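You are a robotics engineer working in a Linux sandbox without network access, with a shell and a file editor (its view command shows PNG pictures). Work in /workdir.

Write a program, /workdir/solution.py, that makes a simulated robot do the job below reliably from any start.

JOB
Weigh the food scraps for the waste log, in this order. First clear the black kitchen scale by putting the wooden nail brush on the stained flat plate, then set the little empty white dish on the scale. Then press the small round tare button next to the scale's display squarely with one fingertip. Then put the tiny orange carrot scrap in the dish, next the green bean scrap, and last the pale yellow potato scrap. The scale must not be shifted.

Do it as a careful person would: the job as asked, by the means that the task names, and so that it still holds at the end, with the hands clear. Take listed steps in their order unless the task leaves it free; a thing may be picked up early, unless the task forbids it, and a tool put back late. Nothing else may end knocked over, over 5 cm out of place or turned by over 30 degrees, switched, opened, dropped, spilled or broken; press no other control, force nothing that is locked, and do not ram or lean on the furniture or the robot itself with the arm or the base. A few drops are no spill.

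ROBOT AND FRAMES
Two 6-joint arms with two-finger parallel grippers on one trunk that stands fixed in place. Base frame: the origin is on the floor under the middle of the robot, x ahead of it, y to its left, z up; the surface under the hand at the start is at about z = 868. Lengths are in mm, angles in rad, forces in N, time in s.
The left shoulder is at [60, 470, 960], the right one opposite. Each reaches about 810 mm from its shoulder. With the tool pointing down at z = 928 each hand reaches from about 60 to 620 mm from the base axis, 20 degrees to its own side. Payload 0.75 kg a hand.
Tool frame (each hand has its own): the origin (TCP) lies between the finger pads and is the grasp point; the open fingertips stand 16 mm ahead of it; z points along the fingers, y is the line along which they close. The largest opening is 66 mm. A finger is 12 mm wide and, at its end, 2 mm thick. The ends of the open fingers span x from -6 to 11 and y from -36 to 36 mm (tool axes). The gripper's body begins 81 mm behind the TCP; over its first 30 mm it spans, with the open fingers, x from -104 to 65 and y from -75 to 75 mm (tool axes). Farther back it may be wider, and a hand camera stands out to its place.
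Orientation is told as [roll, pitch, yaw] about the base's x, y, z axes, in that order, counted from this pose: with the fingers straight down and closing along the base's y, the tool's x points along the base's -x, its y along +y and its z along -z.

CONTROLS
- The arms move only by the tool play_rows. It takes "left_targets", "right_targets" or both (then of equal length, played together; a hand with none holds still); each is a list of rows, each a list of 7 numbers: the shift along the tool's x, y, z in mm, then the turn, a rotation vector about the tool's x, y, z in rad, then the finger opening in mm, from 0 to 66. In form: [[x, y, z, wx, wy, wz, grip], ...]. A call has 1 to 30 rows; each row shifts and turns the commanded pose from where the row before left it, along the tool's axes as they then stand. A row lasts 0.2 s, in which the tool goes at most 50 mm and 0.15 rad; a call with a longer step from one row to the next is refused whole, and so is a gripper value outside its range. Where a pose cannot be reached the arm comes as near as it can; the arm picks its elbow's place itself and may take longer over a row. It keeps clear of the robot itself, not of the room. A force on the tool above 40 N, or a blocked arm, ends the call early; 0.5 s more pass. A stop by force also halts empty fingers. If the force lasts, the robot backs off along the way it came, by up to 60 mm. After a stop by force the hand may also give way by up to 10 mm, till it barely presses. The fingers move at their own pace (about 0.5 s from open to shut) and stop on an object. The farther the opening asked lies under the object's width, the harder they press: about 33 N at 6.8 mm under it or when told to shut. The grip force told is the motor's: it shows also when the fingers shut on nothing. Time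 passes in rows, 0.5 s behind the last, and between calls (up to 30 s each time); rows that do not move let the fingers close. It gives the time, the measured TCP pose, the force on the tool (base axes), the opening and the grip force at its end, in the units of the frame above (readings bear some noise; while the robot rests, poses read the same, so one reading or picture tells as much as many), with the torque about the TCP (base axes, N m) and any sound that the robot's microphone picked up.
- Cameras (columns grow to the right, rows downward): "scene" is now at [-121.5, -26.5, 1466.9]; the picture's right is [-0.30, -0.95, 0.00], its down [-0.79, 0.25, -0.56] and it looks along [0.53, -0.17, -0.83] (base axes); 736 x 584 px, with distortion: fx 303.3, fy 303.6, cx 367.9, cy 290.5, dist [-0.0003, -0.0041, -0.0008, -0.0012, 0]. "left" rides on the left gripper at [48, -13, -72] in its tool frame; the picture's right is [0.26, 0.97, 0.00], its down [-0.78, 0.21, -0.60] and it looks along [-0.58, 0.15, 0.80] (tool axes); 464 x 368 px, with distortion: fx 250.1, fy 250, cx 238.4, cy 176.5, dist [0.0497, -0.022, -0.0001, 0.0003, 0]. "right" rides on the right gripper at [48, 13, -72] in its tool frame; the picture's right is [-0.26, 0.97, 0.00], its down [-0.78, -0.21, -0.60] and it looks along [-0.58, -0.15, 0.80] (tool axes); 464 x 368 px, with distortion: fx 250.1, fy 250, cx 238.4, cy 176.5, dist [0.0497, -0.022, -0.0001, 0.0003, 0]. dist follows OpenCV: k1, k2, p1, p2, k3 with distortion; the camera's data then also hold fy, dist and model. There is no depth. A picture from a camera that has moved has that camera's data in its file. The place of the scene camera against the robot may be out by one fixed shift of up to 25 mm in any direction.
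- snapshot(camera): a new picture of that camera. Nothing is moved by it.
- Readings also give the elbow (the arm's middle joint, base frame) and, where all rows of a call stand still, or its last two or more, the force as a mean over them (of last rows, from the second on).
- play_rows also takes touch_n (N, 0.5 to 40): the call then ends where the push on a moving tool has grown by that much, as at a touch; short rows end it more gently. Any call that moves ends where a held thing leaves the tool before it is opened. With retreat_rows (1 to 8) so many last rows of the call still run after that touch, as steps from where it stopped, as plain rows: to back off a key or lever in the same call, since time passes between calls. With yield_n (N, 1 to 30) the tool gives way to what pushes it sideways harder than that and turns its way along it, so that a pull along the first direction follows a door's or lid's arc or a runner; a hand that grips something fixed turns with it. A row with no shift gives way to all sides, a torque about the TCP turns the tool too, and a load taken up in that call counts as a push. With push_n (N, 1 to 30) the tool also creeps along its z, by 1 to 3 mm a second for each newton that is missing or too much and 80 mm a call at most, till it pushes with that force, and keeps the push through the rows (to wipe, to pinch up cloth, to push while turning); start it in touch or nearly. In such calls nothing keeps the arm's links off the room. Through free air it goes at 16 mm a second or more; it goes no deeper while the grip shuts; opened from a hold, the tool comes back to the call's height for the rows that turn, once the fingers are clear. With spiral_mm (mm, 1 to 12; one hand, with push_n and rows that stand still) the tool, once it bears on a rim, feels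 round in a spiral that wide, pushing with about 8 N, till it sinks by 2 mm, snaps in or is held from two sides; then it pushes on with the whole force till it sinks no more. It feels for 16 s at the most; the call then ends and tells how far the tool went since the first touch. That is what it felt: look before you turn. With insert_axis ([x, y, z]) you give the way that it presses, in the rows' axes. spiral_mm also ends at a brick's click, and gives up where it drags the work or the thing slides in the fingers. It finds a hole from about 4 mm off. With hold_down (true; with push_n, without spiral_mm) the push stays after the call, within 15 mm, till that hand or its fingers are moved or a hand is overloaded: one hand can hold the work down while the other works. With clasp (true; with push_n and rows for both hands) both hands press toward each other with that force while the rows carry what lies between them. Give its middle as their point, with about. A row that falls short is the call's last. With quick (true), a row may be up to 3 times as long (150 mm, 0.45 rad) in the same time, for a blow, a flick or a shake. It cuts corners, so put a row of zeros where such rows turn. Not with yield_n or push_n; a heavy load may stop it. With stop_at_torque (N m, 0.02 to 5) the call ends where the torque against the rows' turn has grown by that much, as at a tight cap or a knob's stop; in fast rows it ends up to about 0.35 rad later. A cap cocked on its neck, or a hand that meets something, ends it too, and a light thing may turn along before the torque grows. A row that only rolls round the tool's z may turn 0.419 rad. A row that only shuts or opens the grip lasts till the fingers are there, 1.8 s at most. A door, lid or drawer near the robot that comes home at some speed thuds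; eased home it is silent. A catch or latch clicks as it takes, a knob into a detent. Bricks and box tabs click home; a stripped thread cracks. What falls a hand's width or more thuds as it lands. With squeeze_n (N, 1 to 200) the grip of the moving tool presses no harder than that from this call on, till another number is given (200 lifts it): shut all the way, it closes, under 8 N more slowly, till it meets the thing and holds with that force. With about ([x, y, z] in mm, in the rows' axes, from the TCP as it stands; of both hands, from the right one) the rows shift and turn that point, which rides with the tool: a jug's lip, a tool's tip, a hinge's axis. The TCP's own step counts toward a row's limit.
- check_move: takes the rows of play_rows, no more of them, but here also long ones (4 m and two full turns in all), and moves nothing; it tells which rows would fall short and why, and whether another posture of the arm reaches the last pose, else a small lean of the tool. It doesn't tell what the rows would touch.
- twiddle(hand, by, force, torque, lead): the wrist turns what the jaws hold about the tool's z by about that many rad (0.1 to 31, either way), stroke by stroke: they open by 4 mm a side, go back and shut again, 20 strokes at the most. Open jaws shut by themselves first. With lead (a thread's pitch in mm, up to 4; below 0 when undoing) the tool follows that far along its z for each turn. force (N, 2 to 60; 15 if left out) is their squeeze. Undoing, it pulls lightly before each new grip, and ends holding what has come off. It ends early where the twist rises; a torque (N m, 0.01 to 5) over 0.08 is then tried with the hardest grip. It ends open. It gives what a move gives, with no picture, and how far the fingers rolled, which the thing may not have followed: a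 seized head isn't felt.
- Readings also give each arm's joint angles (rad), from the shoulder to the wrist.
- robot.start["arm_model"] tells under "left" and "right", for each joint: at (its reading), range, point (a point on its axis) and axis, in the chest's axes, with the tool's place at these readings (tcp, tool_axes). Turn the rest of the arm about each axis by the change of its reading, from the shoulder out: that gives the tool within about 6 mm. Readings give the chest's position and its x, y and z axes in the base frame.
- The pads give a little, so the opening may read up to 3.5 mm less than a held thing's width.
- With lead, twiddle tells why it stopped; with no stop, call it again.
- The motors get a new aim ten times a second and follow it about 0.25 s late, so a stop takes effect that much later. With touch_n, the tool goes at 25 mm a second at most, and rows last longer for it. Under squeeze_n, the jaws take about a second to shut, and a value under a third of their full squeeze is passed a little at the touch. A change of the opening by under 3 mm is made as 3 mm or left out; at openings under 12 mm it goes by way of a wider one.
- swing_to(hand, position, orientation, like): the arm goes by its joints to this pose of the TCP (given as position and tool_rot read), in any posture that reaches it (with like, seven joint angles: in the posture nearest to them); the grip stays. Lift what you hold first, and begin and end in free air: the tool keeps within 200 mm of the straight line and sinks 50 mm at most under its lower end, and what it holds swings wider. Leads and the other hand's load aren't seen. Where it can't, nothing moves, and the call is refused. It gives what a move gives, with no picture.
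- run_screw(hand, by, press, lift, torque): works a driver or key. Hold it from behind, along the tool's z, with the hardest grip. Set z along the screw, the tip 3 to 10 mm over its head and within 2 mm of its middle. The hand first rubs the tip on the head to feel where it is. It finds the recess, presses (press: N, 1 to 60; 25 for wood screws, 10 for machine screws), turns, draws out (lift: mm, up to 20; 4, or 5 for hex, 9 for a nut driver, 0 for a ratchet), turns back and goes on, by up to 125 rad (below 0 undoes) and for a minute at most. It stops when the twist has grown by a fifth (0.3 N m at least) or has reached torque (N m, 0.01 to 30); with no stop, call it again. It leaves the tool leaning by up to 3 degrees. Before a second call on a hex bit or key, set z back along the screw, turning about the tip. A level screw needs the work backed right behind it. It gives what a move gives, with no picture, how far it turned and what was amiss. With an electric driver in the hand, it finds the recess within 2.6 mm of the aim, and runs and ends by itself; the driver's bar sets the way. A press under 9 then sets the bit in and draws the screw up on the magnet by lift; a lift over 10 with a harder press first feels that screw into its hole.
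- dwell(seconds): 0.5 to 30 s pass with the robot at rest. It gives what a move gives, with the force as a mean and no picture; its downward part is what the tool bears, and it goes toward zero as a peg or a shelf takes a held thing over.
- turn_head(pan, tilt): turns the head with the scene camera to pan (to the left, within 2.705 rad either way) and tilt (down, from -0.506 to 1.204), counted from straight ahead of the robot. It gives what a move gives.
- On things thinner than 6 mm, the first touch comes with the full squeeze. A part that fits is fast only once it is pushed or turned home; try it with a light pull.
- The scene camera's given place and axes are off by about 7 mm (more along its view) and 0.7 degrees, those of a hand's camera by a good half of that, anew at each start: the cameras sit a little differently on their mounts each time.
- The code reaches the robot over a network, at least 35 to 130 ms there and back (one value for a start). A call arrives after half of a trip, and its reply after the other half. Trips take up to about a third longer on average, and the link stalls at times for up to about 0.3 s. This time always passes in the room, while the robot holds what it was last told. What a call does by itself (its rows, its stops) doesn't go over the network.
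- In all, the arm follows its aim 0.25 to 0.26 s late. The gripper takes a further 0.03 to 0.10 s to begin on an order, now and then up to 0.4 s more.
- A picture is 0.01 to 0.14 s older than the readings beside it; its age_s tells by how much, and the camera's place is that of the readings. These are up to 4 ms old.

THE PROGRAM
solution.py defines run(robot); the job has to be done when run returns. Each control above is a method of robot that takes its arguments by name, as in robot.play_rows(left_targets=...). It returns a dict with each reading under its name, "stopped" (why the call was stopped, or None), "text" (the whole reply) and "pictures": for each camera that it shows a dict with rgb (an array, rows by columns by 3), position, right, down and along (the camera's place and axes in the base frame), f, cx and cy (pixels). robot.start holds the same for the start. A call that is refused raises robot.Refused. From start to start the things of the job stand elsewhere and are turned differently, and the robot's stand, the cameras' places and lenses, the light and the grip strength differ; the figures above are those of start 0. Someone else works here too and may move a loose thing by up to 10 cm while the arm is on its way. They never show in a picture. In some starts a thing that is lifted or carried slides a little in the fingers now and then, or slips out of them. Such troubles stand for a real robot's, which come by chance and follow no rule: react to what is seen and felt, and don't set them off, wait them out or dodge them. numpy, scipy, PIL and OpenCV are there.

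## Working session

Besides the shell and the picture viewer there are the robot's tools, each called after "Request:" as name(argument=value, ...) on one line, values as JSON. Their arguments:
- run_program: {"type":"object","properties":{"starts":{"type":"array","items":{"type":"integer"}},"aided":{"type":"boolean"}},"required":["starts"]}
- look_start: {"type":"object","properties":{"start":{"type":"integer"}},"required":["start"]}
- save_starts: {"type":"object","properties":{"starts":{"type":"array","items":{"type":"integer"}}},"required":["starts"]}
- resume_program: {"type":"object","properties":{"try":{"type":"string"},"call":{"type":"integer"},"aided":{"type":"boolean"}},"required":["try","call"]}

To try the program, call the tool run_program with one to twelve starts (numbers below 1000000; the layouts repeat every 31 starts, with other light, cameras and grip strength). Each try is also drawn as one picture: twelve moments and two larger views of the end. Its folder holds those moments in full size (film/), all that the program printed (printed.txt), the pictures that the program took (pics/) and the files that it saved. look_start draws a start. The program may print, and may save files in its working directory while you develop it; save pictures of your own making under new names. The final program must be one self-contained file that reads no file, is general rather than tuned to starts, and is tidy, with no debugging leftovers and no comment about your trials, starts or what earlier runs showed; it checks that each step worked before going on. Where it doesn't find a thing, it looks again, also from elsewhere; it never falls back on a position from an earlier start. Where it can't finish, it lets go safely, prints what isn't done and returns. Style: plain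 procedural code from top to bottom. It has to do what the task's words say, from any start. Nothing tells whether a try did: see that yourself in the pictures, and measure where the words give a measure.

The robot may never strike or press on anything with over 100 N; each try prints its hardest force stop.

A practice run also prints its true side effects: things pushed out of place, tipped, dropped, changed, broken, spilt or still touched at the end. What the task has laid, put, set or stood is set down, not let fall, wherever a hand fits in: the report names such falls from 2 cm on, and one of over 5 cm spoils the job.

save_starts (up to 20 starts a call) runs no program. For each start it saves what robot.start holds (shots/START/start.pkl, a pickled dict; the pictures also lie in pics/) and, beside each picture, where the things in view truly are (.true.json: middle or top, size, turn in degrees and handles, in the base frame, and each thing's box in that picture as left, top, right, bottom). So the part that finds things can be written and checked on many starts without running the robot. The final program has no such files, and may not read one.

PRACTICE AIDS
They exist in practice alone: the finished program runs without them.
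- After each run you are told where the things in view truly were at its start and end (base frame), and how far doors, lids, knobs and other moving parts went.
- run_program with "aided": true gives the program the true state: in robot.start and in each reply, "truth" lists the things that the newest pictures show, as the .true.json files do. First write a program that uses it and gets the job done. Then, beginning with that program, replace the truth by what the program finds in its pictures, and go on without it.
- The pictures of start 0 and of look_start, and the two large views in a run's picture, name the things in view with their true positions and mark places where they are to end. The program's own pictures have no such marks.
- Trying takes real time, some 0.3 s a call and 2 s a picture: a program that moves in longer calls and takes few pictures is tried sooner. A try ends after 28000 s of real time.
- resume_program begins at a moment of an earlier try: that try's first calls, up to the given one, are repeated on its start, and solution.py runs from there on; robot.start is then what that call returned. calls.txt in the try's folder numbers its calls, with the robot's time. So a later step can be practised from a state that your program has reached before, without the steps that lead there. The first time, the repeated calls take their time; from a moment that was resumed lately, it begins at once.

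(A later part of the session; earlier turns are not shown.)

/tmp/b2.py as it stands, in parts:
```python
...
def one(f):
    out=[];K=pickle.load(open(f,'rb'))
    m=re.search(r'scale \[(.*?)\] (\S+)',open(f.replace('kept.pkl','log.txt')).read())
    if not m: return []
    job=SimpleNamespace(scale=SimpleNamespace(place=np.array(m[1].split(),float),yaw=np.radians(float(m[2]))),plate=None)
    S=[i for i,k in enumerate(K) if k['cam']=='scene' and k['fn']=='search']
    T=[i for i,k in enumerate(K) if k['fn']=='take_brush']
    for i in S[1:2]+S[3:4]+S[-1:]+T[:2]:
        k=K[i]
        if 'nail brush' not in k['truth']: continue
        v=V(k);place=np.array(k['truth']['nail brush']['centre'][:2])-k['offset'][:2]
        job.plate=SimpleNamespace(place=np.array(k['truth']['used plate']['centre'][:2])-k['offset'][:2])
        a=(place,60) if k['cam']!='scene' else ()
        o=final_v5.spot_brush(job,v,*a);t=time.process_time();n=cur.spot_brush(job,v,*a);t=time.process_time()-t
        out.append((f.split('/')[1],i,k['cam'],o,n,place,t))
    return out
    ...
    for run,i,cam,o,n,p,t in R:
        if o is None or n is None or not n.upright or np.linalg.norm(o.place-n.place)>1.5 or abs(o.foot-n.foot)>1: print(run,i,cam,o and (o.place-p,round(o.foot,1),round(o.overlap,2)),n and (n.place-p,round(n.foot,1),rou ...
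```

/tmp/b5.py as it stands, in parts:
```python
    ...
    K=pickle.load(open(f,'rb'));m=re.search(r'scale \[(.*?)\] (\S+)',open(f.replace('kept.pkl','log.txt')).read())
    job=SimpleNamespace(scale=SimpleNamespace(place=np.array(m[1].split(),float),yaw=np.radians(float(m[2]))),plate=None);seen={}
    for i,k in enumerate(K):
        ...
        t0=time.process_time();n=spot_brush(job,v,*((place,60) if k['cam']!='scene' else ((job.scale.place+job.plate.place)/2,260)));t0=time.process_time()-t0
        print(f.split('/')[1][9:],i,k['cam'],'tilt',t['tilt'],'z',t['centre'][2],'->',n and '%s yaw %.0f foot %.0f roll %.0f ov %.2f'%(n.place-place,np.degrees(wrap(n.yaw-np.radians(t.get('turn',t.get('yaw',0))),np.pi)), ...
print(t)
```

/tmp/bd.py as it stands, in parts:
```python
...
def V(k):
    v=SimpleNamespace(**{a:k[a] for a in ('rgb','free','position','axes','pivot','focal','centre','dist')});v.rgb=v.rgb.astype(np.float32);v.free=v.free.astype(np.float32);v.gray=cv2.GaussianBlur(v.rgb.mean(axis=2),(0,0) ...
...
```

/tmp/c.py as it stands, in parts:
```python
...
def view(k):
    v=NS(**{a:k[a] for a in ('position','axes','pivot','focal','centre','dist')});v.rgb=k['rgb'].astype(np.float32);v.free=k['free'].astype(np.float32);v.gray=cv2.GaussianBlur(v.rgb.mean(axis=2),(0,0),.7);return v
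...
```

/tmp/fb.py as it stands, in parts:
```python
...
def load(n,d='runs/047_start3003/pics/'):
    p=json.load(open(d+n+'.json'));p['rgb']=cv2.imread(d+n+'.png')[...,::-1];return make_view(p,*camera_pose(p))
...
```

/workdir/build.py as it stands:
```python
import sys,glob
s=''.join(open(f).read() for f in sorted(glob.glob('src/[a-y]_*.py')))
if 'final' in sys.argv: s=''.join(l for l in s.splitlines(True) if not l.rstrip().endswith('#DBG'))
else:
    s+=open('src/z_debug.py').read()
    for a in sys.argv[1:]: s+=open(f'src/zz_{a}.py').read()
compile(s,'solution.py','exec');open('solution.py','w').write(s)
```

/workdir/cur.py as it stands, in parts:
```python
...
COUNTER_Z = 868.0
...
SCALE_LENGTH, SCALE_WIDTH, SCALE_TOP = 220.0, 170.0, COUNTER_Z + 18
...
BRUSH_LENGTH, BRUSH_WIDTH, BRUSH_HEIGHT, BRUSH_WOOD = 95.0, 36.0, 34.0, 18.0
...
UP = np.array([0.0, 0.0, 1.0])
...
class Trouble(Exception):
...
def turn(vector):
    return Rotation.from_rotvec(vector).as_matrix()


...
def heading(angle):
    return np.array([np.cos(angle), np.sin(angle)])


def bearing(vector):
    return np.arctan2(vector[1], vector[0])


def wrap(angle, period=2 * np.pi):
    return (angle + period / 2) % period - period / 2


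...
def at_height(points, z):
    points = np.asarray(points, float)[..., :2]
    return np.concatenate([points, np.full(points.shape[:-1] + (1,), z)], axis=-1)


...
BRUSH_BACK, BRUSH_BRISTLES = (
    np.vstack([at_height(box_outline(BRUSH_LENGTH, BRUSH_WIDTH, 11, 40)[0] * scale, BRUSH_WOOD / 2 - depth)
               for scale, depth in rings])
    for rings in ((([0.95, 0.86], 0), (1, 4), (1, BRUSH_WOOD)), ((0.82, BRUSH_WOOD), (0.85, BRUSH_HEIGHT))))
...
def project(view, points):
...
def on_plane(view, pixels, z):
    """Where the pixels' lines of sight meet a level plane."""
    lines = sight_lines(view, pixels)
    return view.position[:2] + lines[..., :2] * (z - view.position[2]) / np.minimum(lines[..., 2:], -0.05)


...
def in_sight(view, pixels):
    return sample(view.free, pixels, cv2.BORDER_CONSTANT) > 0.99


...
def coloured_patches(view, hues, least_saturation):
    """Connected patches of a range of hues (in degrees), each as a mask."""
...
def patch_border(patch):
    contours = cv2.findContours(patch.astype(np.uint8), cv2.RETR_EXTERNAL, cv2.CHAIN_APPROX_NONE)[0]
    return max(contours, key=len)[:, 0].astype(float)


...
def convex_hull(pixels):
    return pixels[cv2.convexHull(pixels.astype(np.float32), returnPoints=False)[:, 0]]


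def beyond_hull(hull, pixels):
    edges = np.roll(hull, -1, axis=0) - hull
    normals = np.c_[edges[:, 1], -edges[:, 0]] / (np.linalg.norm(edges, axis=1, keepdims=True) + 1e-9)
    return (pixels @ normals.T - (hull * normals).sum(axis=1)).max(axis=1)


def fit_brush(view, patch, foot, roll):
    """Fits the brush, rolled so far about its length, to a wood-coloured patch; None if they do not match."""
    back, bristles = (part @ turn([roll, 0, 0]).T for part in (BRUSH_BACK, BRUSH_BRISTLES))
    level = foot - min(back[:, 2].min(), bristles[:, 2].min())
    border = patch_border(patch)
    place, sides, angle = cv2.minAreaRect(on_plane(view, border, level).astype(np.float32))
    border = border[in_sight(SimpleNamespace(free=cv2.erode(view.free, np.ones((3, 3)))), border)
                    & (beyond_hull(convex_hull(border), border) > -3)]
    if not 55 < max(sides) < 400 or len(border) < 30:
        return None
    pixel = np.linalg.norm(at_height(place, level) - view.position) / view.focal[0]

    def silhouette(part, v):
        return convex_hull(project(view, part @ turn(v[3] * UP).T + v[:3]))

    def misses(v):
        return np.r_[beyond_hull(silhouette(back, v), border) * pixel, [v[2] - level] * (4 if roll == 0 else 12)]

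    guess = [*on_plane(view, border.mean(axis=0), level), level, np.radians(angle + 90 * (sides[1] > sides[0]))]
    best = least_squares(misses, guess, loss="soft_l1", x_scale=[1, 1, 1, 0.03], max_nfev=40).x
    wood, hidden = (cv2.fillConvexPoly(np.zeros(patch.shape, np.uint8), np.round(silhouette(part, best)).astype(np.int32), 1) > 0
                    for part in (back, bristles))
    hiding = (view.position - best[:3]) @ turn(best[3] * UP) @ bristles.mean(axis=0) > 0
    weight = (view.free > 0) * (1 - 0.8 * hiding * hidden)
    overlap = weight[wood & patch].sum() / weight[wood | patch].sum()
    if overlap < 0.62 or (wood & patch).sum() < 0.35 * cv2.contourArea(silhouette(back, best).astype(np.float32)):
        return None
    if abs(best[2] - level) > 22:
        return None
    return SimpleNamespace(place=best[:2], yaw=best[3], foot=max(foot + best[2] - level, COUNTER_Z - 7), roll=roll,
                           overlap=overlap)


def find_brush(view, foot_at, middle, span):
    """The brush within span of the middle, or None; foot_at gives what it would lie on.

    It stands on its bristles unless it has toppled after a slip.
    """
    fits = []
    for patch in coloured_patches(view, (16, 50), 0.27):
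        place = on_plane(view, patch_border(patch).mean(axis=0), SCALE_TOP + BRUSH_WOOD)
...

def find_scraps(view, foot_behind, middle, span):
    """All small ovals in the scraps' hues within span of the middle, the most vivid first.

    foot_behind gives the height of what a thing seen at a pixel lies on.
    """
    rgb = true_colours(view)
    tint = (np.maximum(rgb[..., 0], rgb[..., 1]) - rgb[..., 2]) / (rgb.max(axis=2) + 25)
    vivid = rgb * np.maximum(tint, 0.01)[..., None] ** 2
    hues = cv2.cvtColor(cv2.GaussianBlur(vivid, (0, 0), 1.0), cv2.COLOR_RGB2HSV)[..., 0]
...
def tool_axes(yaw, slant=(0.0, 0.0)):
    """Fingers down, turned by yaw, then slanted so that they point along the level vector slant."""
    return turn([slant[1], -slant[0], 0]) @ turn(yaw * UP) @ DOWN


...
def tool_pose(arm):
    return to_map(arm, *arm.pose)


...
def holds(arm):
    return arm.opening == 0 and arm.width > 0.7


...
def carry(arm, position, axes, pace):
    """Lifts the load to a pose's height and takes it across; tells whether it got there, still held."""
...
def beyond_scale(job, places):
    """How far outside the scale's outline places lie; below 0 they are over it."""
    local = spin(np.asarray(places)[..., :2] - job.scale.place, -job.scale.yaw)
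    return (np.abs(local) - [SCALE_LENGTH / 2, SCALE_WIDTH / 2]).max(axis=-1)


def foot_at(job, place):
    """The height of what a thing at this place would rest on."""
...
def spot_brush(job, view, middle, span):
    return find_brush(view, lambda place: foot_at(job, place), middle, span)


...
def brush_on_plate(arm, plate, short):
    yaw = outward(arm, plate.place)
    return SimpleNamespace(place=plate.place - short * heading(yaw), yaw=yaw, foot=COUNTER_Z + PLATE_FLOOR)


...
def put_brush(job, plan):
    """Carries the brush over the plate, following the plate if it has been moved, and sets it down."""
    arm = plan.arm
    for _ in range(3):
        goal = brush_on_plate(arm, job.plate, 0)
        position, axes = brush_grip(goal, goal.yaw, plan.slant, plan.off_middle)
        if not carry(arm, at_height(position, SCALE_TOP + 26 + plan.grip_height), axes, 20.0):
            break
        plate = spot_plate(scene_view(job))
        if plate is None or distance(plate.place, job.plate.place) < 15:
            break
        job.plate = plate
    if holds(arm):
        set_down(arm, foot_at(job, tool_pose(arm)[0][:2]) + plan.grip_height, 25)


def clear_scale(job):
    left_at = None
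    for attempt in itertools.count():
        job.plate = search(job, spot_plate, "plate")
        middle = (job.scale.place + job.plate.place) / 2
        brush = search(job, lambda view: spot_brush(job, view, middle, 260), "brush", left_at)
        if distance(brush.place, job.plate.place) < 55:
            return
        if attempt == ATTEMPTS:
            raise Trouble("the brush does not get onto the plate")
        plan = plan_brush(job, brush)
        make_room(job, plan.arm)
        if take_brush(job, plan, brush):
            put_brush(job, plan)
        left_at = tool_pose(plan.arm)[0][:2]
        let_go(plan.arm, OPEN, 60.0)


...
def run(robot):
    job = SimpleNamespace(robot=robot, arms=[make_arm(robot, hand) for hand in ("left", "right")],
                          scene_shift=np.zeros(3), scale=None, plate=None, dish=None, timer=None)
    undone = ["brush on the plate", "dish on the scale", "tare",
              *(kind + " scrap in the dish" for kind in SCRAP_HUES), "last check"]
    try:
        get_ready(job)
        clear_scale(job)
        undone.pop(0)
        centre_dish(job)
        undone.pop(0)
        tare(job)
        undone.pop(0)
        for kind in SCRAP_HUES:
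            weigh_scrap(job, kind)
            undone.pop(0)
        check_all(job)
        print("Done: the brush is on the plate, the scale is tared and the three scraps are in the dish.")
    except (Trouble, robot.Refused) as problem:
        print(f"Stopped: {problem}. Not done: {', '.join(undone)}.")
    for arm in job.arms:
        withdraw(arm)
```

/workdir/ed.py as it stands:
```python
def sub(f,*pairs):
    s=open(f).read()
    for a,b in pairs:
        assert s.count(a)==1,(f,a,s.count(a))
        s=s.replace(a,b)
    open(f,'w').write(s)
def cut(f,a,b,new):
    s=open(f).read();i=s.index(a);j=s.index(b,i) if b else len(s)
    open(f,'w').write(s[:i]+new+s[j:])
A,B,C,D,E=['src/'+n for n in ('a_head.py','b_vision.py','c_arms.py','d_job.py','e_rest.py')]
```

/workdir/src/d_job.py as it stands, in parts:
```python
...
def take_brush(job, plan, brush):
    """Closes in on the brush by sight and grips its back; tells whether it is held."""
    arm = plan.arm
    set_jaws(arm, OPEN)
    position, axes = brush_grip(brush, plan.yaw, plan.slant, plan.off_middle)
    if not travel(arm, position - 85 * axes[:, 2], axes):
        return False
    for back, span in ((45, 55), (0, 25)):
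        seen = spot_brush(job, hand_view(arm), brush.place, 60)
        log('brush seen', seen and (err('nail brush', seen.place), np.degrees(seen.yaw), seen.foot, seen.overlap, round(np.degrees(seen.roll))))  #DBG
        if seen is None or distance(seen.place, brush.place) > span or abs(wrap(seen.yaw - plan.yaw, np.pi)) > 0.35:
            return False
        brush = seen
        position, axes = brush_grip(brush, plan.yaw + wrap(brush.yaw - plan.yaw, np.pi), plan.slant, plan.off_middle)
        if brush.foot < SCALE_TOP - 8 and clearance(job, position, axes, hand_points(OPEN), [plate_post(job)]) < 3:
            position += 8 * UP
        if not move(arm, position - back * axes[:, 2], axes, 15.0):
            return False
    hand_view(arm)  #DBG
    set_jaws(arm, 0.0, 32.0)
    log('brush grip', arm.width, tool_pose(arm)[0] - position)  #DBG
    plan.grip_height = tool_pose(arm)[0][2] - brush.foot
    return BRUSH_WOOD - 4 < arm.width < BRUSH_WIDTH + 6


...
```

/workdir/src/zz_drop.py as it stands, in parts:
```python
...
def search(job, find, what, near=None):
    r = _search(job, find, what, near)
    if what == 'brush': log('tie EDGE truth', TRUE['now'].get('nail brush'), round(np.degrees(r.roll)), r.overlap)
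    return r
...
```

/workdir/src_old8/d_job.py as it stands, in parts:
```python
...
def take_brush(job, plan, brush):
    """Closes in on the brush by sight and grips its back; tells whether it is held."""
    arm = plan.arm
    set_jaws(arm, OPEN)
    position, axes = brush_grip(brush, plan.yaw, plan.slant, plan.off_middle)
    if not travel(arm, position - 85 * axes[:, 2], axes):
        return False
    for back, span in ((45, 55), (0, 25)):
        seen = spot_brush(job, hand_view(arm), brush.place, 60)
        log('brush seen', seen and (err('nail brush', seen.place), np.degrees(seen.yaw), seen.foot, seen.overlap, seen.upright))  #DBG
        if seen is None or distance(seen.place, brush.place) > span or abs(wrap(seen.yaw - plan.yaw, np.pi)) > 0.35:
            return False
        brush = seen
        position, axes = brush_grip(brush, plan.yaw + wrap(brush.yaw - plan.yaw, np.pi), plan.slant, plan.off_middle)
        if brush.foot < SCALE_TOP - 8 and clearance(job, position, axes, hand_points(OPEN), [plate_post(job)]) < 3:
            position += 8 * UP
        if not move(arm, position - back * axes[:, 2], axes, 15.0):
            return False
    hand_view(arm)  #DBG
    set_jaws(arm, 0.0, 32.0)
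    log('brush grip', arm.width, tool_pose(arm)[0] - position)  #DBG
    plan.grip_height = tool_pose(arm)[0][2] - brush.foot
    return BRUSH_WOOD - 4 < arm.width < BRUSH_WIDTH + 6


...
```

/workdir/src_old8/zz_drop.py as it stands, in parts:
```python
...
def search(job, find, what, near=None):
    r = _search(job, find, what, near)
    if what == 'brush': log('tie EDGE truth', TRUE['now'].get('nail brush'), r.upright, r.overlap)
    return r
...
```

```bash
cd /workdir; for s in 3003 3007; do echo == $s; grep -vE " play | moved | mount | adopt " runs/048_start$s/log.txt | cut -c1-230 | head -50; done
```

```text
== 3003
1 #4 11s pic 0 scene map_scale 
0 #4 11s scale [264.1  46.5] -4.06 -8.38 0.80 
1 #8 19s pic 1 left register 
1 #13 32s pic 2 right register 
1 #15 39s pic 3 scene search 
1 #16 39s pic 4 scene search 
0 #16 39s tie EDGE truth [300.0, 41.0, 903.0] tilt 0 z [886.0, 920.0] True 0.89 
0 #16 39s plate e[0.8 0.1] brush e[0.3 1.7] apart 305.08 
0 #16 39s brush plan left [-94.3  30. ] 4 11.88 
1 #18 46s pic 5 left take_brush 
0 #18 46s brush seen (e[-6.6  0.1] 85.55 885.85 0.96 True) 
1 #20 48s pic 6 left take_brush 
0 #20 48s brush seen (e[-7.6 -0.3] 85.87 886.45 0.97 True) 
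1 #22 50s pic 7 left take_brush 
0 #23 52s brush grip 34.90 [-0.1 -1.1 -0.9] 
0 #25 56s INJECT 0 5.53 
1 #30 68s pic 8 scene search 
1 #31 68s pic 9 scene search 
0 #31 68s tie EDGE truth [459.0, 60.0, 885.0] tilt 77 z [864.0, 907.0] True 0.63 
0 #31 68s plate e[ 1.1 -0. ] brush e[15.   3.9] apart 132.36 
0 #31 68s brush plan left [-79.6  30. ] 4 11.64 
1 #34 76s pic 10 left take_brush 
0 #34 76s brush seen None 
1 #37 84s pic 11 scene search 
1 #38 84s pic 12 scene search 
0 #38 84s tie EDGE truth [459.0, 60.0, 885.0] tilt 77 z [864.0, 907.0] False 0.72 
0 #38 84s plate e[1.2 0. ] brush e[3.1 2. ] apart 144.33 
0 #38 84s brush plan left [-78.  30.] 4 11.56 
1 #41 92s pic 13 left take_brush 
0 #41 92s brush seen (e[-7.2 30. ] 103.69 886.00 0.96 False) 
1 #43 94s pic 14 left take_brush 
0 #43 94s brush seen (e[-6.9 20.7] 103.37 877.63 0.91 False) 
1 #45 96s pic 15 left take_brush 
0 #46 98s brush grip 33.00 [ 1.  -2.4  0.2] 
0 #48 102s INJECT 1 92.67 
1 #53 113s pic 16 scene search 
1 #54 113s pic 17 scene search 
0 #54 113s tie EDGE truth [503.0, 74.0, 886.0] tilt 90 z [868.0, 904.0] True 0.65 
0 #54 113s plate e[ 0.7 -0.2] brush e[13.  -2.8] apart 131.29 
1 #55 113s pic 18 scene run 
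1 #55 113s END {'nail brush': ([503.0, 74.0, 886.0], 90), 'used plate': ([646.0, 83.0, 878.0], 0), 'tablet dish': ([311.0, 342.0, 883.0], 0), 'kitchen scale pan': (None, None), 'kitchen scale tare button': ([193.0, -7.0, 887.0], N
== 3007
1 #4 6s pic 0 scene map_scale 
0 #4 6s scale [ 337.1 -157.8] 4.31 9.54 0.89 
1 #8 16s pic 1 left register 
1 #13 29s pic 2 right register 
1 #15 33s pic 3 scene search 
1 #16 33s pic 4 scene search 
0 #16 33s tie EDGE truth [342.0, -137.0, 903.0] tilt 0 z [886.0, 920.0] True 0.96 
0 #16 33s plate e[3.3 0.1] brush e[ 8.6 -1.1] apart 292.84 
0 #16 33s brush plan right [95.3 35. ] 4 11.12 
1 #18 41s pic 5 right take_brush 
0 #18 41s brush seen (e[ 4.9 -1.1] 93.77 889.72 0.97 True) 
1 #20 43s pic 6 right take_brush 
0 #20 43s brush seen (e[ 4.3 -1.7] 93.19 889.63 0.96 True) 
1 #22 45s pic 7 right take_brush 
0 #23 47s brush grip 35.10 [ 0.5 -0.5 -1.4] 
0 #26 52s INJECT 0 11.66 
1 #31 63s pic 8 scene search 
1 #32 63s pic 9 scene search 
0 #32 63s tie EDGE truth [466.0, -131.0, 885.0] tilt 77 z [864.0, 907.0] False 0.80 
0 #32 63s plate e[2.8 0.2] brush e[12.5 -1.8] apart 164.35 
0 #32 63s brush plan right [78.2 35. ] 4 11.49 
1 #35 71s pic 10 right take_brush 
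0 #35 71s brush seen (e[  9.5 -13.3] 79.84 876.73 0.95 False) 
1 #37 73s pic 11 right take_brush 
0 #37 73s brush seen (e[  6.3 -22. ] 79.23 877.28 0.90 False) 
1 #39 75s pic 12 right take_brush 
0 #40 76s brush grip 33.10 [-0.7 -1.  -3.3] 
0 #43 82s INJECT 1 98.97 
1 #48 92s pic 13 scene search 
1 #49 92s pic 14 scene search 
0 #49 92s tie EDGE truth [562.0, -122.0, 903.0] tilt 112 z [870.0, 935.0] True 0.62 
0 #49 92s plate e[0.3 0.8] brush e[14.2 -3.1] apart 64.15 
0 #49 92s brush plan right [76. 35.] 4 13.23 
1 #52 100s pic 15 right take_brush 
0 #52 100s brush seen (e[18.5 15. ] 50.64 865.11 0.91 False) 
1 #55 108s pic 16 scene search 
1 #56 108s pic 17 scene search 
1 #58 114s pic 18 right search 
0 #58 114s tie EDGE truth [562.0, -122.0, 903.0] tilt 112 z [870.0, 935.0] False 0.74 
0 #58 114s plate e[0.8 0.7] brush e[29.2 -1.5] apart 49.74 
1 #60 119s pic 19 scene run 
1 #60 119s END {'nail brush': ([562.0, -122.0, 903.0], 112), 'used plate': ([640.0, -128.0, 878.0], 0), 'tablet dish': ([407.0, 52.0, 883.0], 0), 'kitchen scale pan': (None, None), 'kitchen scale tare button': ([242.0, -199.0, 887
```

View /workdir/runs/048_start3003/film.png

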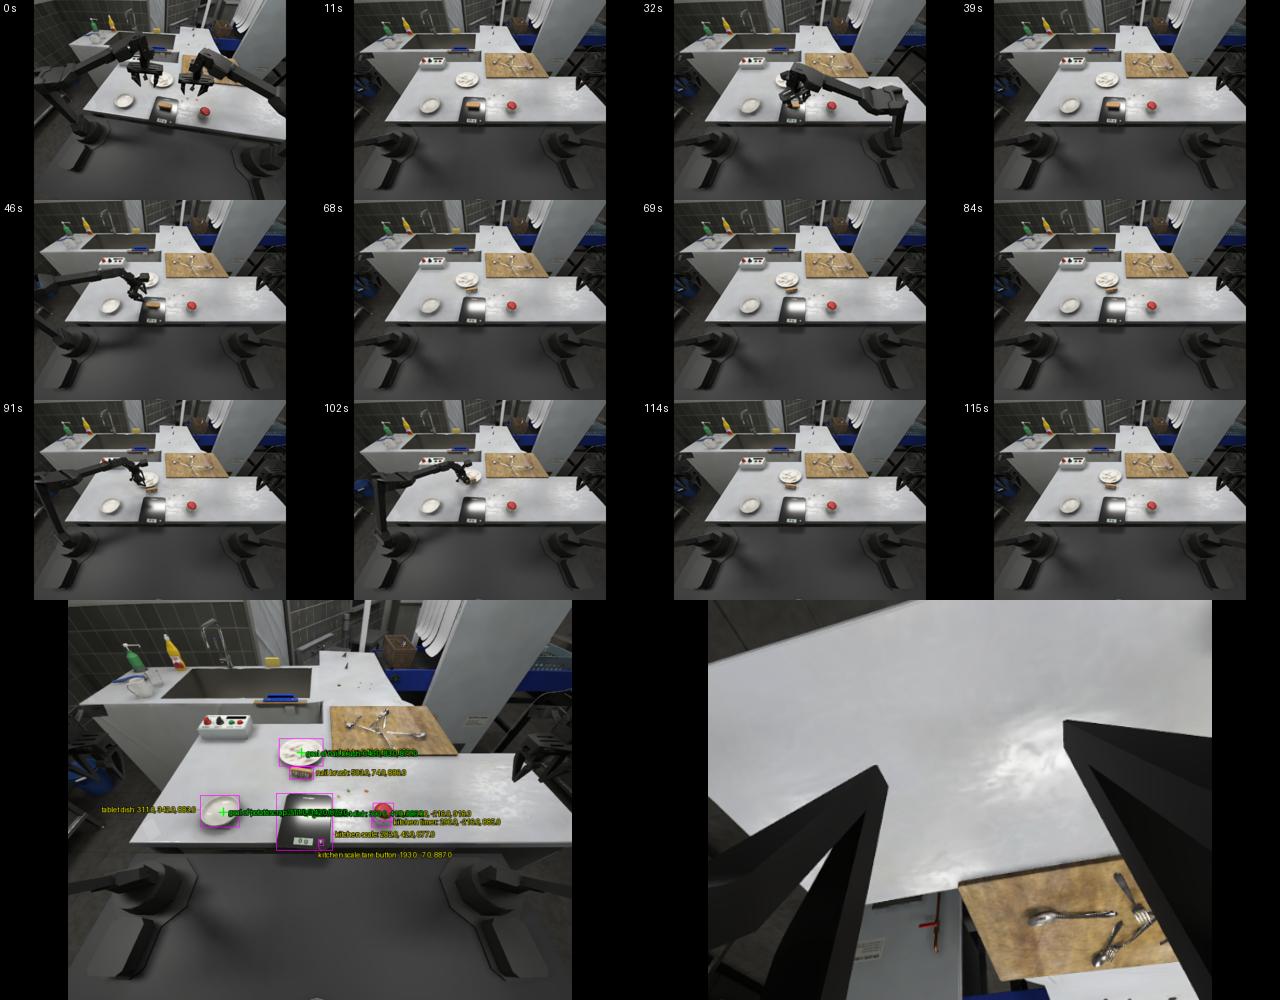

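```bash
cd /workdir; python3 - <<'EOF'
import pickle
for s in (3003,3006,3009):
    K=pickle.load(open(f'runs/048_start{s}/kept.pkl','rb'))
    last=None
    for i,k in enumerate(K):
        t=k['truth'].get('used plate');b=k['truth'].get('nail brush')
        cur=(t and t['centre'],b and b['centre'])
        if cur!=last: print(s,i,k['cam'],k['fn'],cur)
        last=cur
EOF
grep -E "^. #(4[6-9]|5[0-3]) " runs/048_start3003/log.txt | cut -c1-220; cat runs/048_start3003/printed.txt | tail -5
```

```text
3003 0 scene map_scale ([597.0, 110.0, 878.0], [300.0, 41.0, 903.0])
3003 8 scene search ([597.0, 110.0, 878.0], [459.0, 60.0, 885.0])
3003 14 left take_brush ([646.0, 83.0, 878.0], [459.0, 60.0, 885.0])
3003 16 scene search ([646.0, 83.0, 878.0], [503.0, 74.0, 886.0])
3006 0 scene map_scale ([550.0, 23.0, 878.0], [320.0, -8.0, 903.0])
3006 8 scene search ([550.0, 23.0, 878.0], [429.0, 8.0, 892.0])
3006 13 scene search ([554.0, 24.0, 878.0], [434.0, 7.0, 885.0])
3006 18 scene search ([558.0, 26.0, 878.0], [439.0, 9.0, 886.0])
3006 23 scene put_brush ([558.0, 26.0, 878.0], [558.0, 22.0, 919.0])
3006 25 left put_brush ([558.0, 26.0, 878.0], [560.0, 21.0, 892.0])
3009 0 scene map_scale ([645.0, -64.0, 878.0], [379.0, -49.0, 903.0])
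3009 8 scene search ([645.0, -64.0, 878.0], [521.0, -64.0, 885.0])
3009 12 right take_brush ([642.0, -69.0, 886.0], [521.0, -64.0, 885.0])
3009 13 scene search ([653.0, -58.0, 878.0], [532.0, -57.0, 885.0])
3009 23 right take_brush ([653.0, -59.0, 878.0], [532.0, -57.0, 885.0])
3009 24 scene put_brush ([658.0, -62.0, 878.0], [624.0, -72.0, 937.0])
3009 26 right put_brush ([658.0, -62.0, 878.0], [625.0, -70.0, 897.0])
3009 27 scene search ([658.0, -62.0, 878.0], [625.0, -68.0, 894.0])
3009 32 scene put_brush ([658.0, -62.0, 878.0], [632.0, -71.0, 946.0])
3009 34 right put_brush ([658.0, -62.0, 878.0], [633.0, -70.0, 893.0])
3009 35 scene search ([658.0, -63.0, 878.0], [633.0, -71.0, 893.0])
2 #46 98s play left 3 [463.   83.8 903.1] [-1.9 -0.2  1.6] [-6.4, 5.2, 2.6] 33.00  
0 #46 98s brush grip 33.00 [ 1.  -2.4  0.2] 
2 #47 100s play left 7 [462.8  83.2 957.9] [ -3.3   0.5 -22.8] [-1.6, 1.3, -9.9] 33.00  
1 #47 100s moved left rise [434.3  86.8 941.2] err [-1.6  0.1 -4. ] [ 0.1  0.6 -0.2] tries 1 
2 #48 102s play left 7 [519.1  90.5 936.9] [-4.8  0.2 -0.7] [-17.6, 12.2, -1.8] 33.00  
1 #48 102s moved left carry [489.1  93.4 941.2] err [-1.6  0.4 -2.9] [-0.2  0.5 -0.3] tries 1 
0 #48 102s INJECT 1 92.67 
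2 #49 104s play left 3 [519.1  90.5 936.9] [-4.5  0.5 -0.7] [3.4, -0.9, 1.0] 65.90  
2 #50 107s play left 10 [ 499.4  120.5 1010.4] [  0.8  -3.2 -16. ] [15.3, -9.9, -0.2] 65.90  
1 #50 107s moved left let_go [473.6 119.7 998.7] err [-0.3  0.7 -2.2] [-0.   0.1  0.3] tries 1 
2 #51 108s play left 3 [ 500.1  120.2 1034. ] [ -0.9  -1.3 -21.3] [-1.6, 1.2, -10.0] 65.90  
1 #51 108s moved left rise [ 473.4  120.5 1018. ] err [-1.   1.6 -3.2] [ 0.6  0.6 -0. ] tries 1 
2 #52 113s play left 23 [ 256.6  517.  1120.2] [ 2.9  1.5 -2. ] [11.6, 2.3, 7.4] 65.90  
1 #52 113s moved left park [ 233.2  520.  1122. ] err [-0.5  1.6 -1.7] [-0.9 -0.  -0.1] tries 1 
1 #53 113s pic 16 scene search 
Stopped: the brush or the plate is out of reach. Not done: brush on the plate, dish on the scale, tare, carrot scrap in the dish, bean scrap in the dish, potato scrap in the dish, last check.
```

```bash
cd /workdir; cat > /tmp/e10.py <<'EOF'
from ed import *
sub(B,("[v[2] - level] * (4 if roll == 0 else 12)]","[v[2] - level] * (4 if roll == 0 else 60)]"))
sub(D,('''    """Carries the brush over the plate, following the plate if it has been moved, and sets it down."""
    arm = plan.arm
''','''    """Carries the brush over the plate, following the plate if it has been moved, and sets it down.

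    It leaves the scale end first: falling broadside onto an edge, it would roll over.
    """
    arm, z = plan.arm, SCALE_TOP + 26 + plan.grip_height
    position = tool_pose(arm)[0]
    if beyond_scale(job, position) < 0:
        way = bearing(job.plate.place - position[:2])
        carry(arm, at_height(position, z), tool_axes(way, plan.slant * heading(way)), 20.0)
'''),("if not carry(arm, at_height(position, SCALE_TOP + 26 + plan.grip_height), axes, 20.0):","if not holds(arm) or not carry(arm, at_height(position, z), axes, 20.0):"))
sub('src/zz_drop.py',("    goal = brush_on_plate(arm, job.plate, 0)\n","""    position = tool_pose(arm)[0]
    if beyond_scale(job, position) < 0:
        way = bearing(job.plate.place - position[:2])
        carry(arm, at_height(position, SCALE_TOP + 26 + plan.grip_height), tool_axes(way, plan.slant * heading(way)), 20.0)
    goal = brush_on_plate(arm, job.plate, 0)
"""))
EOF
PYTHONPATH=.:$PYTHONPATH python3 /tmp/e10.py; python3 build.py final; cp solution.py cur.py; python3 /tmp/b5.py 048 | grep -v scene; python3 - <<'EOF'
import pickle
K=pickle.load(open('runs/048_start3003/kept.pkl','rb'));print(K[17]['truth']['nail brush'],K[17]['offset'])
EOF
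grep adopt runs/048_start3003/log.txt
sed -i 's/n=cur.spot_brush(job,v,\*a)/n=cur.spot_brush(job,v,*(a or ((job.scale.place+job.plate.place)\/2,260)))/; s/not n.upright/n.roll!=0/; s/n.upright/round(np.degrees(n.roll))/' /tmp/b2.py; time python3 /tmp/b2.py
```

```text
3001 15 left tilt 180 z 885.0 -> [ 7. -1.] yaw 2 foot 868 roll 180 ov 0.82 0.1s
3001 18 left tilt 180 z 885.0 -> [ 7. -1.] yaw 2 foot 868 roll 180 ov 0.84 0.1s
3003 10 left tilt 77 z 885.0 -> [-3.  3.] yaw -0 foot 867 roll 135 ov 0.89 0.3s
3003 13 left tilt 77 z 885.0 -> [-3.  6.] yaw -2 foot 869 roll 90 ov 0.89 0.2s
3006 10 left tilt 53 z 892.0 -> [11. -6.] yaw 1 foot 868 roll 225 ov 0.94 0.2s
3006 11 left tilt 53 z 892.0 -> [ 8. -7.] yaw -2 foot 864 roll 0 ov 0.89 0.2s
3006 20 left tilt 90 z 886.0 -> [-2. -3.] yaw 1 foot 868 roll 90 ov 0.97 0.3s
3006 21 left tilt 90 z 886.0 -> [-5. -0.] yaw 0 foot 869 roll 90 ov 0.96 0.2s
3007 10 right tilt 77 z 885.0 -> [11. -3.] yaw 1 foot 868 roll 90 ov 0.94 0.3s
3007 11 right tilt 77 z 885.0 -> [11.  0.] yaw 2 foot 868 roll 90 ov 0.90 0.3s
3007 15 right tilt 112 z 903.0 -> [13.  5.] yaw -5 foot 874 roll 270 ov 0.90 0.3s
3007 18 right tilt 112 z 903.0 -> [17.  0.] yaw 4 foot 874 roll 90 ov 0.84 0.2s
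3009 10 right tilt 180 z 885.0 -> [7. 9.] yaw -0 foot 868 roll 180 ov 0.85 0.3s
3009 11 right tilt 180 z 885.0 -> [4. 4.] yaw 0 foot 868 roll 180 ov 0.86 0.3s
3009 15 right tilt 180 z 885.0 -> [ 7. 10.] yaw 2 foot 868 roll 180 ov 0.83 0.2s
3009 18 right tilt 180 z 885.0 -> [ 7. 10.] yaw 2 foot 868 roll 180 ov 0.83 0.2s
3009 29 right tilt 176 z 894.0 -> [15.  4.] yaw -0 foot 874 roll 180 ov 0.84 0.2s
3009 30 right tilt 176 z 894.0 -> [10. -1.] yaw -1 foot 874 roll 180 ov 0.87 0.3s
{'name': 'nail brush', 'centre': [633.0, -71.0, 893.0], 'size': [95.0, 36.0, 34.0], 'yaw': -144.0, 'tilt': 178, 'foot_top_z': [874.0, 912.0]}
{'name': 'nail brush', 'centre': [503.0, 74.0, 886.0], 'size': [95.0, 36.0, 34.0], 'yaw': -102.0, 'tilt': 90, 'foot_top_z': [868.0, 904.0]} [17.88170199 -4.48084345  0.        ]
0 #8 19s adopt left q 0.85 share 0.79 lean [ 1.3 -0.5  0.7] shift [-26.8   3.2   2.1] vs truth [-8.9 -1.3  2.1] dyaw -4.81 
0 #13 32s adopt right q 0.89 share 0.69 lean [-3.  -0.4 -1.4] shift [-15.9   7.1   2.4] vs truth [2.  2.6 2.4] dyaw -2.69 
375 6 1 0.20956804632800016
023_start19 5 left None (array([-16.9, -18. ]), np.float64(886.2), np.float64(0.9), 90)
025_start36 6 left None (array([-12.5, -37.5]), np.float64(886.5), np.float64(0.91), 180)
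025_start39 6 left (array([-9.1, -0.9]), np.float64(887.0), np.float64(1.0)) (array([-10.6,  -1.3]), np.float64(886.7), np.float64(0.96), 90)
025_start47 6 left (array([-4.3, -4.2]), np.float64(880.6), np.float64(0.97)) None
027_start32 11 scene None (array([-9.1,  3.9]), np.float64(874.0), np.float64(0.79), 225)
027_start32 118 scene None (array([-9. ,  3.9]), np.float64(874.0), np.float64(0.8), 225)
027_start34 6 left None (array([-21. , -45.3]), np.float64(886.3), np.float64(0.9), 180)
028_start59 5 left None (array([1.6, 2.4]), np.float64(890.3), np.float64(0.98), 0)
046_start2044 11 scene (array([-27.1,   4. ]), np.float64(885.2), np.float64(0.85)) (array([-7.8,  2.3]), np.float64(867.6), np.float64(0.88), 0)
real	1m9.315s
user	1m54.225s
sys	0m8.847s
```

```bash
cd /workdir; cat > /tmp/b7.py <<'EOF'
import pickle,sys,cv2,numpy as np
sys.path.insert(0,'/workdir');sys.path.insert(0,'/tmp')
src=open('cur.py').read().replace("    if overlap < 0.62 or (wood & patch)","    DBGL.append((roll,overlap,(wood & patch).sum()/cv2.contourArea(silhouette(back,best).astype(np.float32)),best.copy(),[silhouette(back,best)],np.array(guess[:3]),guess[3],len(border)))\n    if overlap < 0.62 or (wood & patch)")
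DBGL=[];exec(src)
from bd import V
np.set_printoptions(precision=1,suppress=True,linewidth=200)
A=[]
for run,i in (('023_start19',5),('025_start36',6),('025_start39',6),('025_start47',6),('027_start34',6),('028_start59',5)):
    k=pickle.load(open(f'runs/{run}/kept.pkl','rb'))[i];v=V(k);t=k['truth']['nail brush'];im=k['rgb'][...,::-1].copy()
    c=np.array(t['centre'])-k['offset'];print(run,i,c,t['yaw'],t['tilt']);DBGL.clear()
    find_brush(v,lambda p:SCALE_TOP,c[:2],60)
    for p in coloured_patches(v,(16,50),0.27): cv2.drawContours(im,cv2.findContours(p.astype(np.uint8),0,1)[0],-1,(255,0,255),1)
    for r,ov,fr,b,h,m,y,n in DBGL:
        if r==0 or ov>0.85: print('   %3.0f ov %.2f fr %.2f'%(np.degrees(r),ov,fr),b[:3]-c,'%.0f'%np.degrees(wrap(b[3]-np.radians(t['yaw']),np.pi)),'init',m-c,'%.0f'%np.degrees(wrap(y-np.radians(t['yaw']),np.pi)),n)
        if r==0:
            for hh,col in zip(h,((0,255,0),(255,0,0))): cv2.polylines(im,[np.round(hh).astype(np.int32)],True,col,1)
    A.append(im)
cv2.imwrite('v/a.png',np.vstack([np.hstack(A[i:i+3]) for i in range(0,len(A),3)]))
EOF
python3 /tmp/b7.py
```

```text
023_start19 5 [267.5  83.2 903. ] -97.0 0
     0 ov 0.00 fr nan [105.8 897.7   8. ] 4 init [-15.1 -42.    8. ] -0 194
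    90 ov 0.90 fr 0.35 [-16.9 -18.    1.2] 16 init [-21.9 -53.7   1. ] -0 194
025_start36 6 [236.7  35.1 903. ] -93.0 0
     0 ov 0.00 fr nan [-916.1   23.4    8. ] 8 init [  1.8 -13.4   8. ] 1 139
   180 ov 0.91 fr 0.69 [-12.5 -37.5  -7.5] 1 init [ -7.6 -36.7  -8. ] 1 139
   315 ov 0.86 fr 0.74 [-10.5 -26.2  11.6] -16 init [ 3.9 -8.3 11.5] 1 139
025_start39 6 [289.4  22.5 903. ] -89.0 0
     0 ov 0.00 fr nan [-128.3  552.4    8. ] -22 init [-5.4 14.6  8. ] -1 155
    90 ov 0.96 fr 0.64 [-10.6  -1.3   1.7] 3 init [-12.2   3.2   1. ] -1 155
   180 ov 0.88 fr 0.78 [-18.2 -16.8  -7.2] -1 init [-20.9 -11.5  -8. ] -1 155
   225 ov 0.96 fr 0.64 [-14.2  -1.5   0.9] -0 init [-12.9   2.1   0.3] -1 155
   270 ov 0.94 fr 0.55 [-13.9   3.2   1.6] 6 init [-12.2   3.2   1. ] -1 155
025_start47 6 [395.6  61.2 903. ] -86.0 0
     0 ov 0.01 fr 0.00 [-104.1   47.6   36.3] -87 init [-30.8  22.2   8. ] 20 185
027_start34 6 [264.5  69.  903. ] -87.0 0
     0 ov 0.99 fr 0.17 [-6.5 -1.7 10.3] -0 init [  1.5 -33.5   8. ] -35 164
   180 ov 0.90 fr 0.52 [-21.  -45.3  -7.7] -10 init [-16.8 -64.   -8. ] -35 164
   225 ov 0.94 fr 0.24 [-14.  -15.8   0.3] 1 init [ -7.3 -48.2   0.3] -35 164
   315 ov 0.87 fr 0.76 [ -5.9 -43.1  11.5] -23 init [  5.5 -26.8  11.5] -35 164
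028_start59 5 [264.4  98.3 903. ] -99.0 0
     0 ov 0.98 fr 0.43 [ 1.6  2.4 12.3] 0 init [ -4.6 -25.2   8. ] -0 216
   180 ov 0.85 fr 0.66 [ -9.8 -28.3  -7.3] -2 init [-16.2 -46.5  -8. ] -0 216<string>:392: RuntimeWarning: invalid value encountered in divide
```

View /workdir/v/a.png

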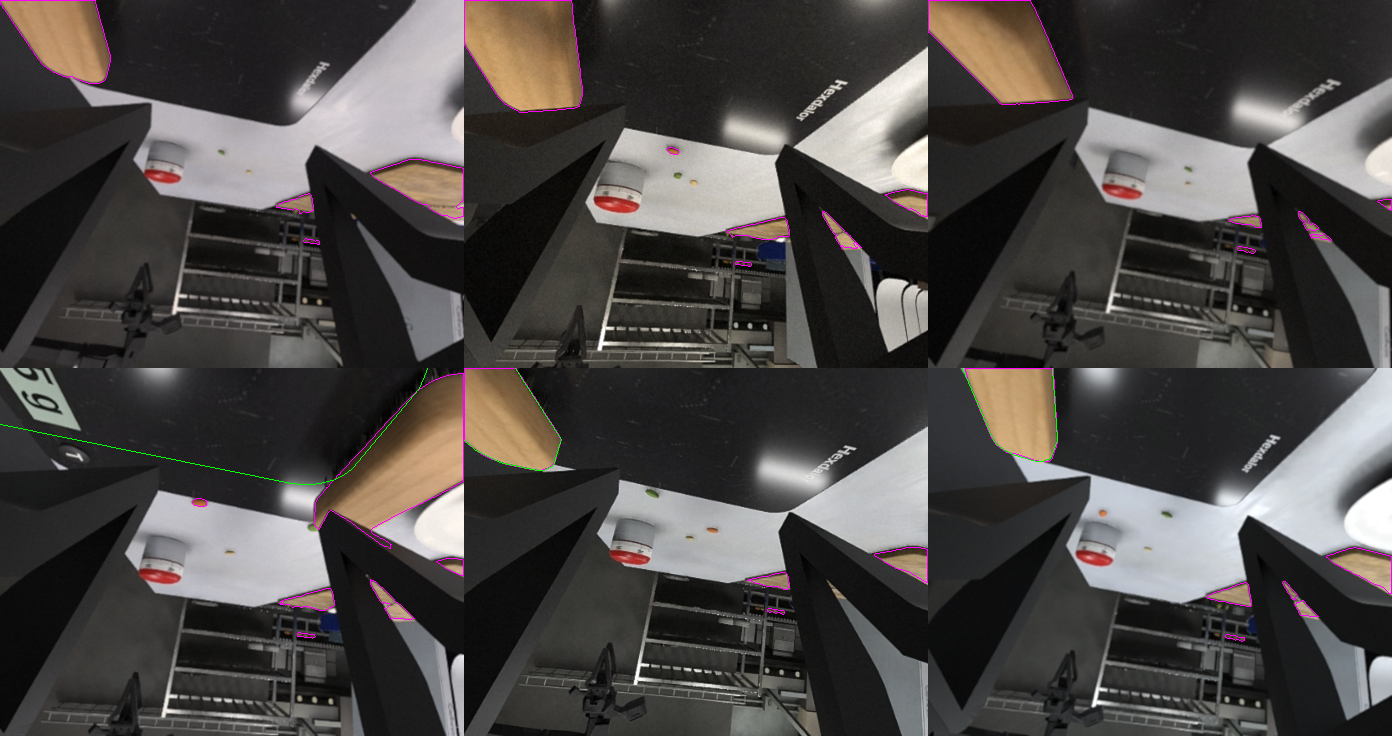

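```bash
cd /workdir; cat > /tmp/e11.py <<'EOF'
from ed import *
cut(B,'def fit_brush','def find_scraps','''def fit_brush(view, patch, foot, roll):
    """Fits the brush, rolled so far about its length, to a wood-coloured patch; None if they do not match."""
    back, bristles = (part @ turn([roll, 0, 0]).T for part in (BRUSH_BACK, BRUSH_BRISTLES))
    level = foot - min(back[:, 2].min(), bristles[:, 2].min())
    border = patch_border(patch)
    _, sides, angle = cv2.minAreaRect(on_plane(view, border, level).astype(np.float32))
    place, yaw = on_plane(view, border.mean(axis=0), level), np.radians(angle + 90 * (sides[1] > sides[0]))
    pixel = np.linalg.norm(at_height(place, level) - view.position) / view.focal[0]
    border = border[in_sight(SimpleNamespace(free=cv2.erode(view.free, np.ones((3, 3)))), border)
                    & (beyond_hull(convex_hull(border), border) > -3)]
    if not 55 < max(sides) < 400 or len(border) < 30:
        return None

    def silhouette(part, v):
        return convex_hull(project(view, part @ turn((yaw + v[3]) * UP).T + at_height(place, level) + v[:3]))

    def misses(v):
        return np.r_[beyond_hull(silhouette(back, v), border) * pixel, [v[2]] * (4 if roll == 0 else 60)]

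    best = least_squares(misses, np.zeros(4), loss="soft_l1", x_scale=[8, 8, 8, 0.2], max_nfev=40).x
    hulls = [np.round(silhouette(part, best)).astype(np.int32) for part in (back, bristles)]
    wood, behind_bristles = (cv2.fillConvexPoly(np.zeros(patch.shape, np.uint8), hull, 1) > 0 for hull in hulls)
    bristles_first = (view.position - at_height(place, level)) @ turn(yaw * UP) @ bristles.mean(axis=0) > 0
    weight = (view.free > 0) * (1 - 0.8 * bristles_first * behind_bristles)
    overlap = weight[wood & patch].sum() / weight[wood | patch].sum()
    if overlap < 0.62 or (wood & patch).sum() < 0.4 * cv2.contourArea(hulls[0]) or abs(best[2]) > 22:
        return None
    return SimpleNamespace(place=place + best[:2], yaw=yaw + best[3], foot=max(foot + best[2], COUNTER_Z - 7),
                           overlap=overlap, upright=roll == 0)


def find_brush(view, foot_at, middle, span, rolls):
    """The brush within span of the middle, lying at one of these rolls, or None; foot_at gives what it would lie on."""
    fits = []
    for patch in coloured_patches(view, (16, 50), 0.27):
        place = on_plane(view, patch_border(patch).mean(axis=0), SCALE_TOP + BRUSH_WOOD)
        if (np.abs(place - middle) < span).all():
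            fits += [fit_brush(view, patch, foot_at(place), roll) for roll in rolls]
    return max(filter(None, fits), key=lambda fit: fit.overlap + 0.06 * fit.upright, default=None)


''')
sub(D,('''    return find_brush(view, lambda place: foot_at(job, place), middle, span)
''','''    """The brush. It stands on its bristles, but may have toppled once it has been handled."""
    rolls = np.arange(8) * np.pi / 4 if job.brush_handled else [0.0]
    return find_brush(view, lambda place: foot_at(job, place), middle, span, rolls)
'''),('round(np.degrees(seen.roll))))  #DBG','seen.upright))  #DBG'),
('''        left_at = tool_pose(plan.arm)[0][:2]
''','''        job.brush_handled, left_at = True, tool_pose(plan.arm)[0][:2]
'''))
sub(E,("plate=None, dish=None, timer=None)","plate=None, dish=None, timer=None, brush_handled=False)"))
sub('src/zz_drop.py',('round(np.degrees(r.roll))','r.upright'))
EOF
PYTHONPATH=.:$PYTHONPATH python3 /tmp/e11.py; python3 build.py final; cp solution.py cur.py
sed -i 's/plate=None)/plate=None,brush_handled=True)/; s/np.degrees(n.roll),n.overlap/n.upright,n.overlap/' /tmp/b5.py; sed -i 's/plate=None)/plate=None,brush_handled=True)/; s/n.roll!=0/not n.upright/; s/round(np.degrees(n.roll))/n.upright/' /tmp/b2.py;  python3 /tmp/b5.py 048; python3 /tmp/b2.py
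```

```text
3001 13 scene tilt 180 z 885.0 -> [-26.  -4.] yaw 0 foot 886 roll 0 ov 0.79 0.2s
3001 15 left tilt 180 z 885.0 -> [ 7. -1.] yaw 2 foot 868 roll 0 ov 0.82 0.1s
3001 18 left tilt 180 z 885.0 -> [ 7. -1.] yaw 2 foot 868 roll 0 ov 0.84 0.1s
3003 8 scene tilt 77 z 885.0 -> [15.  4.] yaw -3 foot 868 roll 0 ov 0.83 0.2s
3003 10 left tilt 77 z 885.0 -> [-3.  3.] yaw -0 foot 868 roll 0 ov 0.88 0.2s
3003 13 left tilt 77 z 885.0 -> [-3.  6.] yaw -2 foot 869 roll 0 ov 0.89 0.1s
3003 16 scene tilt 90 z 886.0 -> [16. -1.] yaw -8 foot 868 roll 0 ov 0.80 0.2s
3006 8 scene tilt 53 z 892.0 -> [ 9. -2.] yaw 1 foot 868 roll 0 ov 0.93 0.2s
3006 10 left tilt 53 z 892.0 -> [11. -6.] yaw 1 foot 868 roll 0 ov 0.94 0.1s
3006 11 left tilt 53 z 892.0 -> [ 8. -7.] yaw -2 foot 864 roll 1 ov 0.89 0.1s
3006 18 scene tilt 90 z 886.0 -> [-29.  -7.] yaw 1 foot 884 roll 1 ov 0.80 0.2s
3006 20 left tilt 90 z 886.0 -> [-2. -3.] yaw 1 foot 868 roll 0 ov 0.97 0.1s
3006 21 left tilt 90 z 886.0 -> [-5. -0.] yaw 0 foot 869 roll 0 ov 0.95 0.2s
3006 26 scene tilt 90 z 892.0 -> [-18. -10.] yaw 6 foot 873 roll 1 ov 0.86 0.2s
3007 8 scene tilt 77 z 885.0 -> [13.  1.] yaw -2 foot 868 roll 0 ov 0.87 0.2s
3007 10 right tilt 77 z 885.0 -> [11. -3.] yaw 1 foot 868 roll 0 ov 0.93 0.2s
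3007 11 right tilt 77 z 885.0 -> [11.  0.] yaw 2 foot 868 roll 0 ov 0.90 0.2s
3007 13 scene tilt 112 z 903.0 -> [22. -5.] yaw 18 foot 874 roll 0 ov 0.72 0.2s
3007 15 right tilt 112 z 903.0 -> [13.  5.] yaw -5 foot 874 roll 0 ov 0.90 0.2s
3007 18 right tilt 112 z 903.0 -> [17.  0.] yaw 4 foot 874 roll 0 ov 0.84 0.1s
3009 8 scene tilt 180 z 885.0 -> [1. 2.] yaw 2 foot 868 roll 0 ov 0.77 0.3s
3009 10 right tilt 180 z 885.0 -> [7. 9.] yaw -0 foot 868 roll 0 ov 0.85 0.2s
3009 11 right tilt 180 z 885.0 -> [4. 5.] yaw 0 foot 868 roll 0 ov 0.86 0.2s
3009 13 scene tilt 180 z 885.0 -> [-13.  -0.] yaw -0 foot 867 roll 1 ov 0.73 0.2s
3009 15 right tilt 180 z 885.0 -> [ 7. 10.] yaw 2 foot 868 roll 0 ov 0.83 0.2s
3009 18 right tilt 180 z 885.0 -> [ 7. 10.] yaw 2 foot 868 roll 0 ov 0.83 0.2s
3009 27 scene tilt 176 z 894.0 -> [-35.  -4.] yaw 15 foot 874 roll 0 ov 0.68 0.2s
3009 29 right tilt 176 z 894.0 -> [15.  4.] yaw -0 foot 874 roll 0 ov 0.84 0.1s
3009 30 right tilt 176 z 894.0 -> [10. -0.] yaw -1 foot 874 roll 0 ov 0.87 0.2s
3009 35 scene tilt 178 z 893.0 -> [-20.   0.] yaw 6 foot 874 roll 0 ov 0.73 0.2s
{'name': 'nail brush', 'centre': [633.0, -71.0, 893.0], 'size': [95.0, 36.0, 34.0], 'yaw': -144.0, 'tilt': 178, 'foot_top_z': [874.0, 912.0]}
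375 6 0 0.22692388526400012
023_start19 5 left None (array([-22.1, -44.1]), np.float64(886.6), np.float64(0.85), np.False_)
025_start36 6 left None (array([-3.9, -9.1]), np.float64(886.4), np.float64(0.98), np.False_)
025_start42 4 scene (array([14.4,  1.9]), np.float64(882.6), np.float64(0.86)) (array([14.2,  1.8]), np.float64(886.0), np.float64(0.96), np.False_)
025_start47 6 left (array([-4.3, -4.2]), np.float64(880.6), np.float64(0.97)) (array([-6.4, -2.2]), np.float64(884.1), np.float64(0.97), np.True_)
027_start32 11 scene None (array([-9.1,  3.9]), np.float64(874.0), np.float64(0.79), np.False_)
027_start32 118 scene None (array([-9. ,  3.9]), np.float64(874.0), np.float64(0.8), np.False_)
027_start34 6 left None (array([-21. , -45.4]), np.float64(886.3), np.float64(0.9), np.False_)
028_start59 5 left None (array([1.6, 2.3]), np.float64(890.2), np.float64(0.98), np.True_)
046_start2044 11 scene (array([-27.1,   4. ]), np.float64(885.2), np.float64(0.85)) (array([-7.8,  2.3]), np.float64(867.6), np.float64(0.88), np.True_)
```

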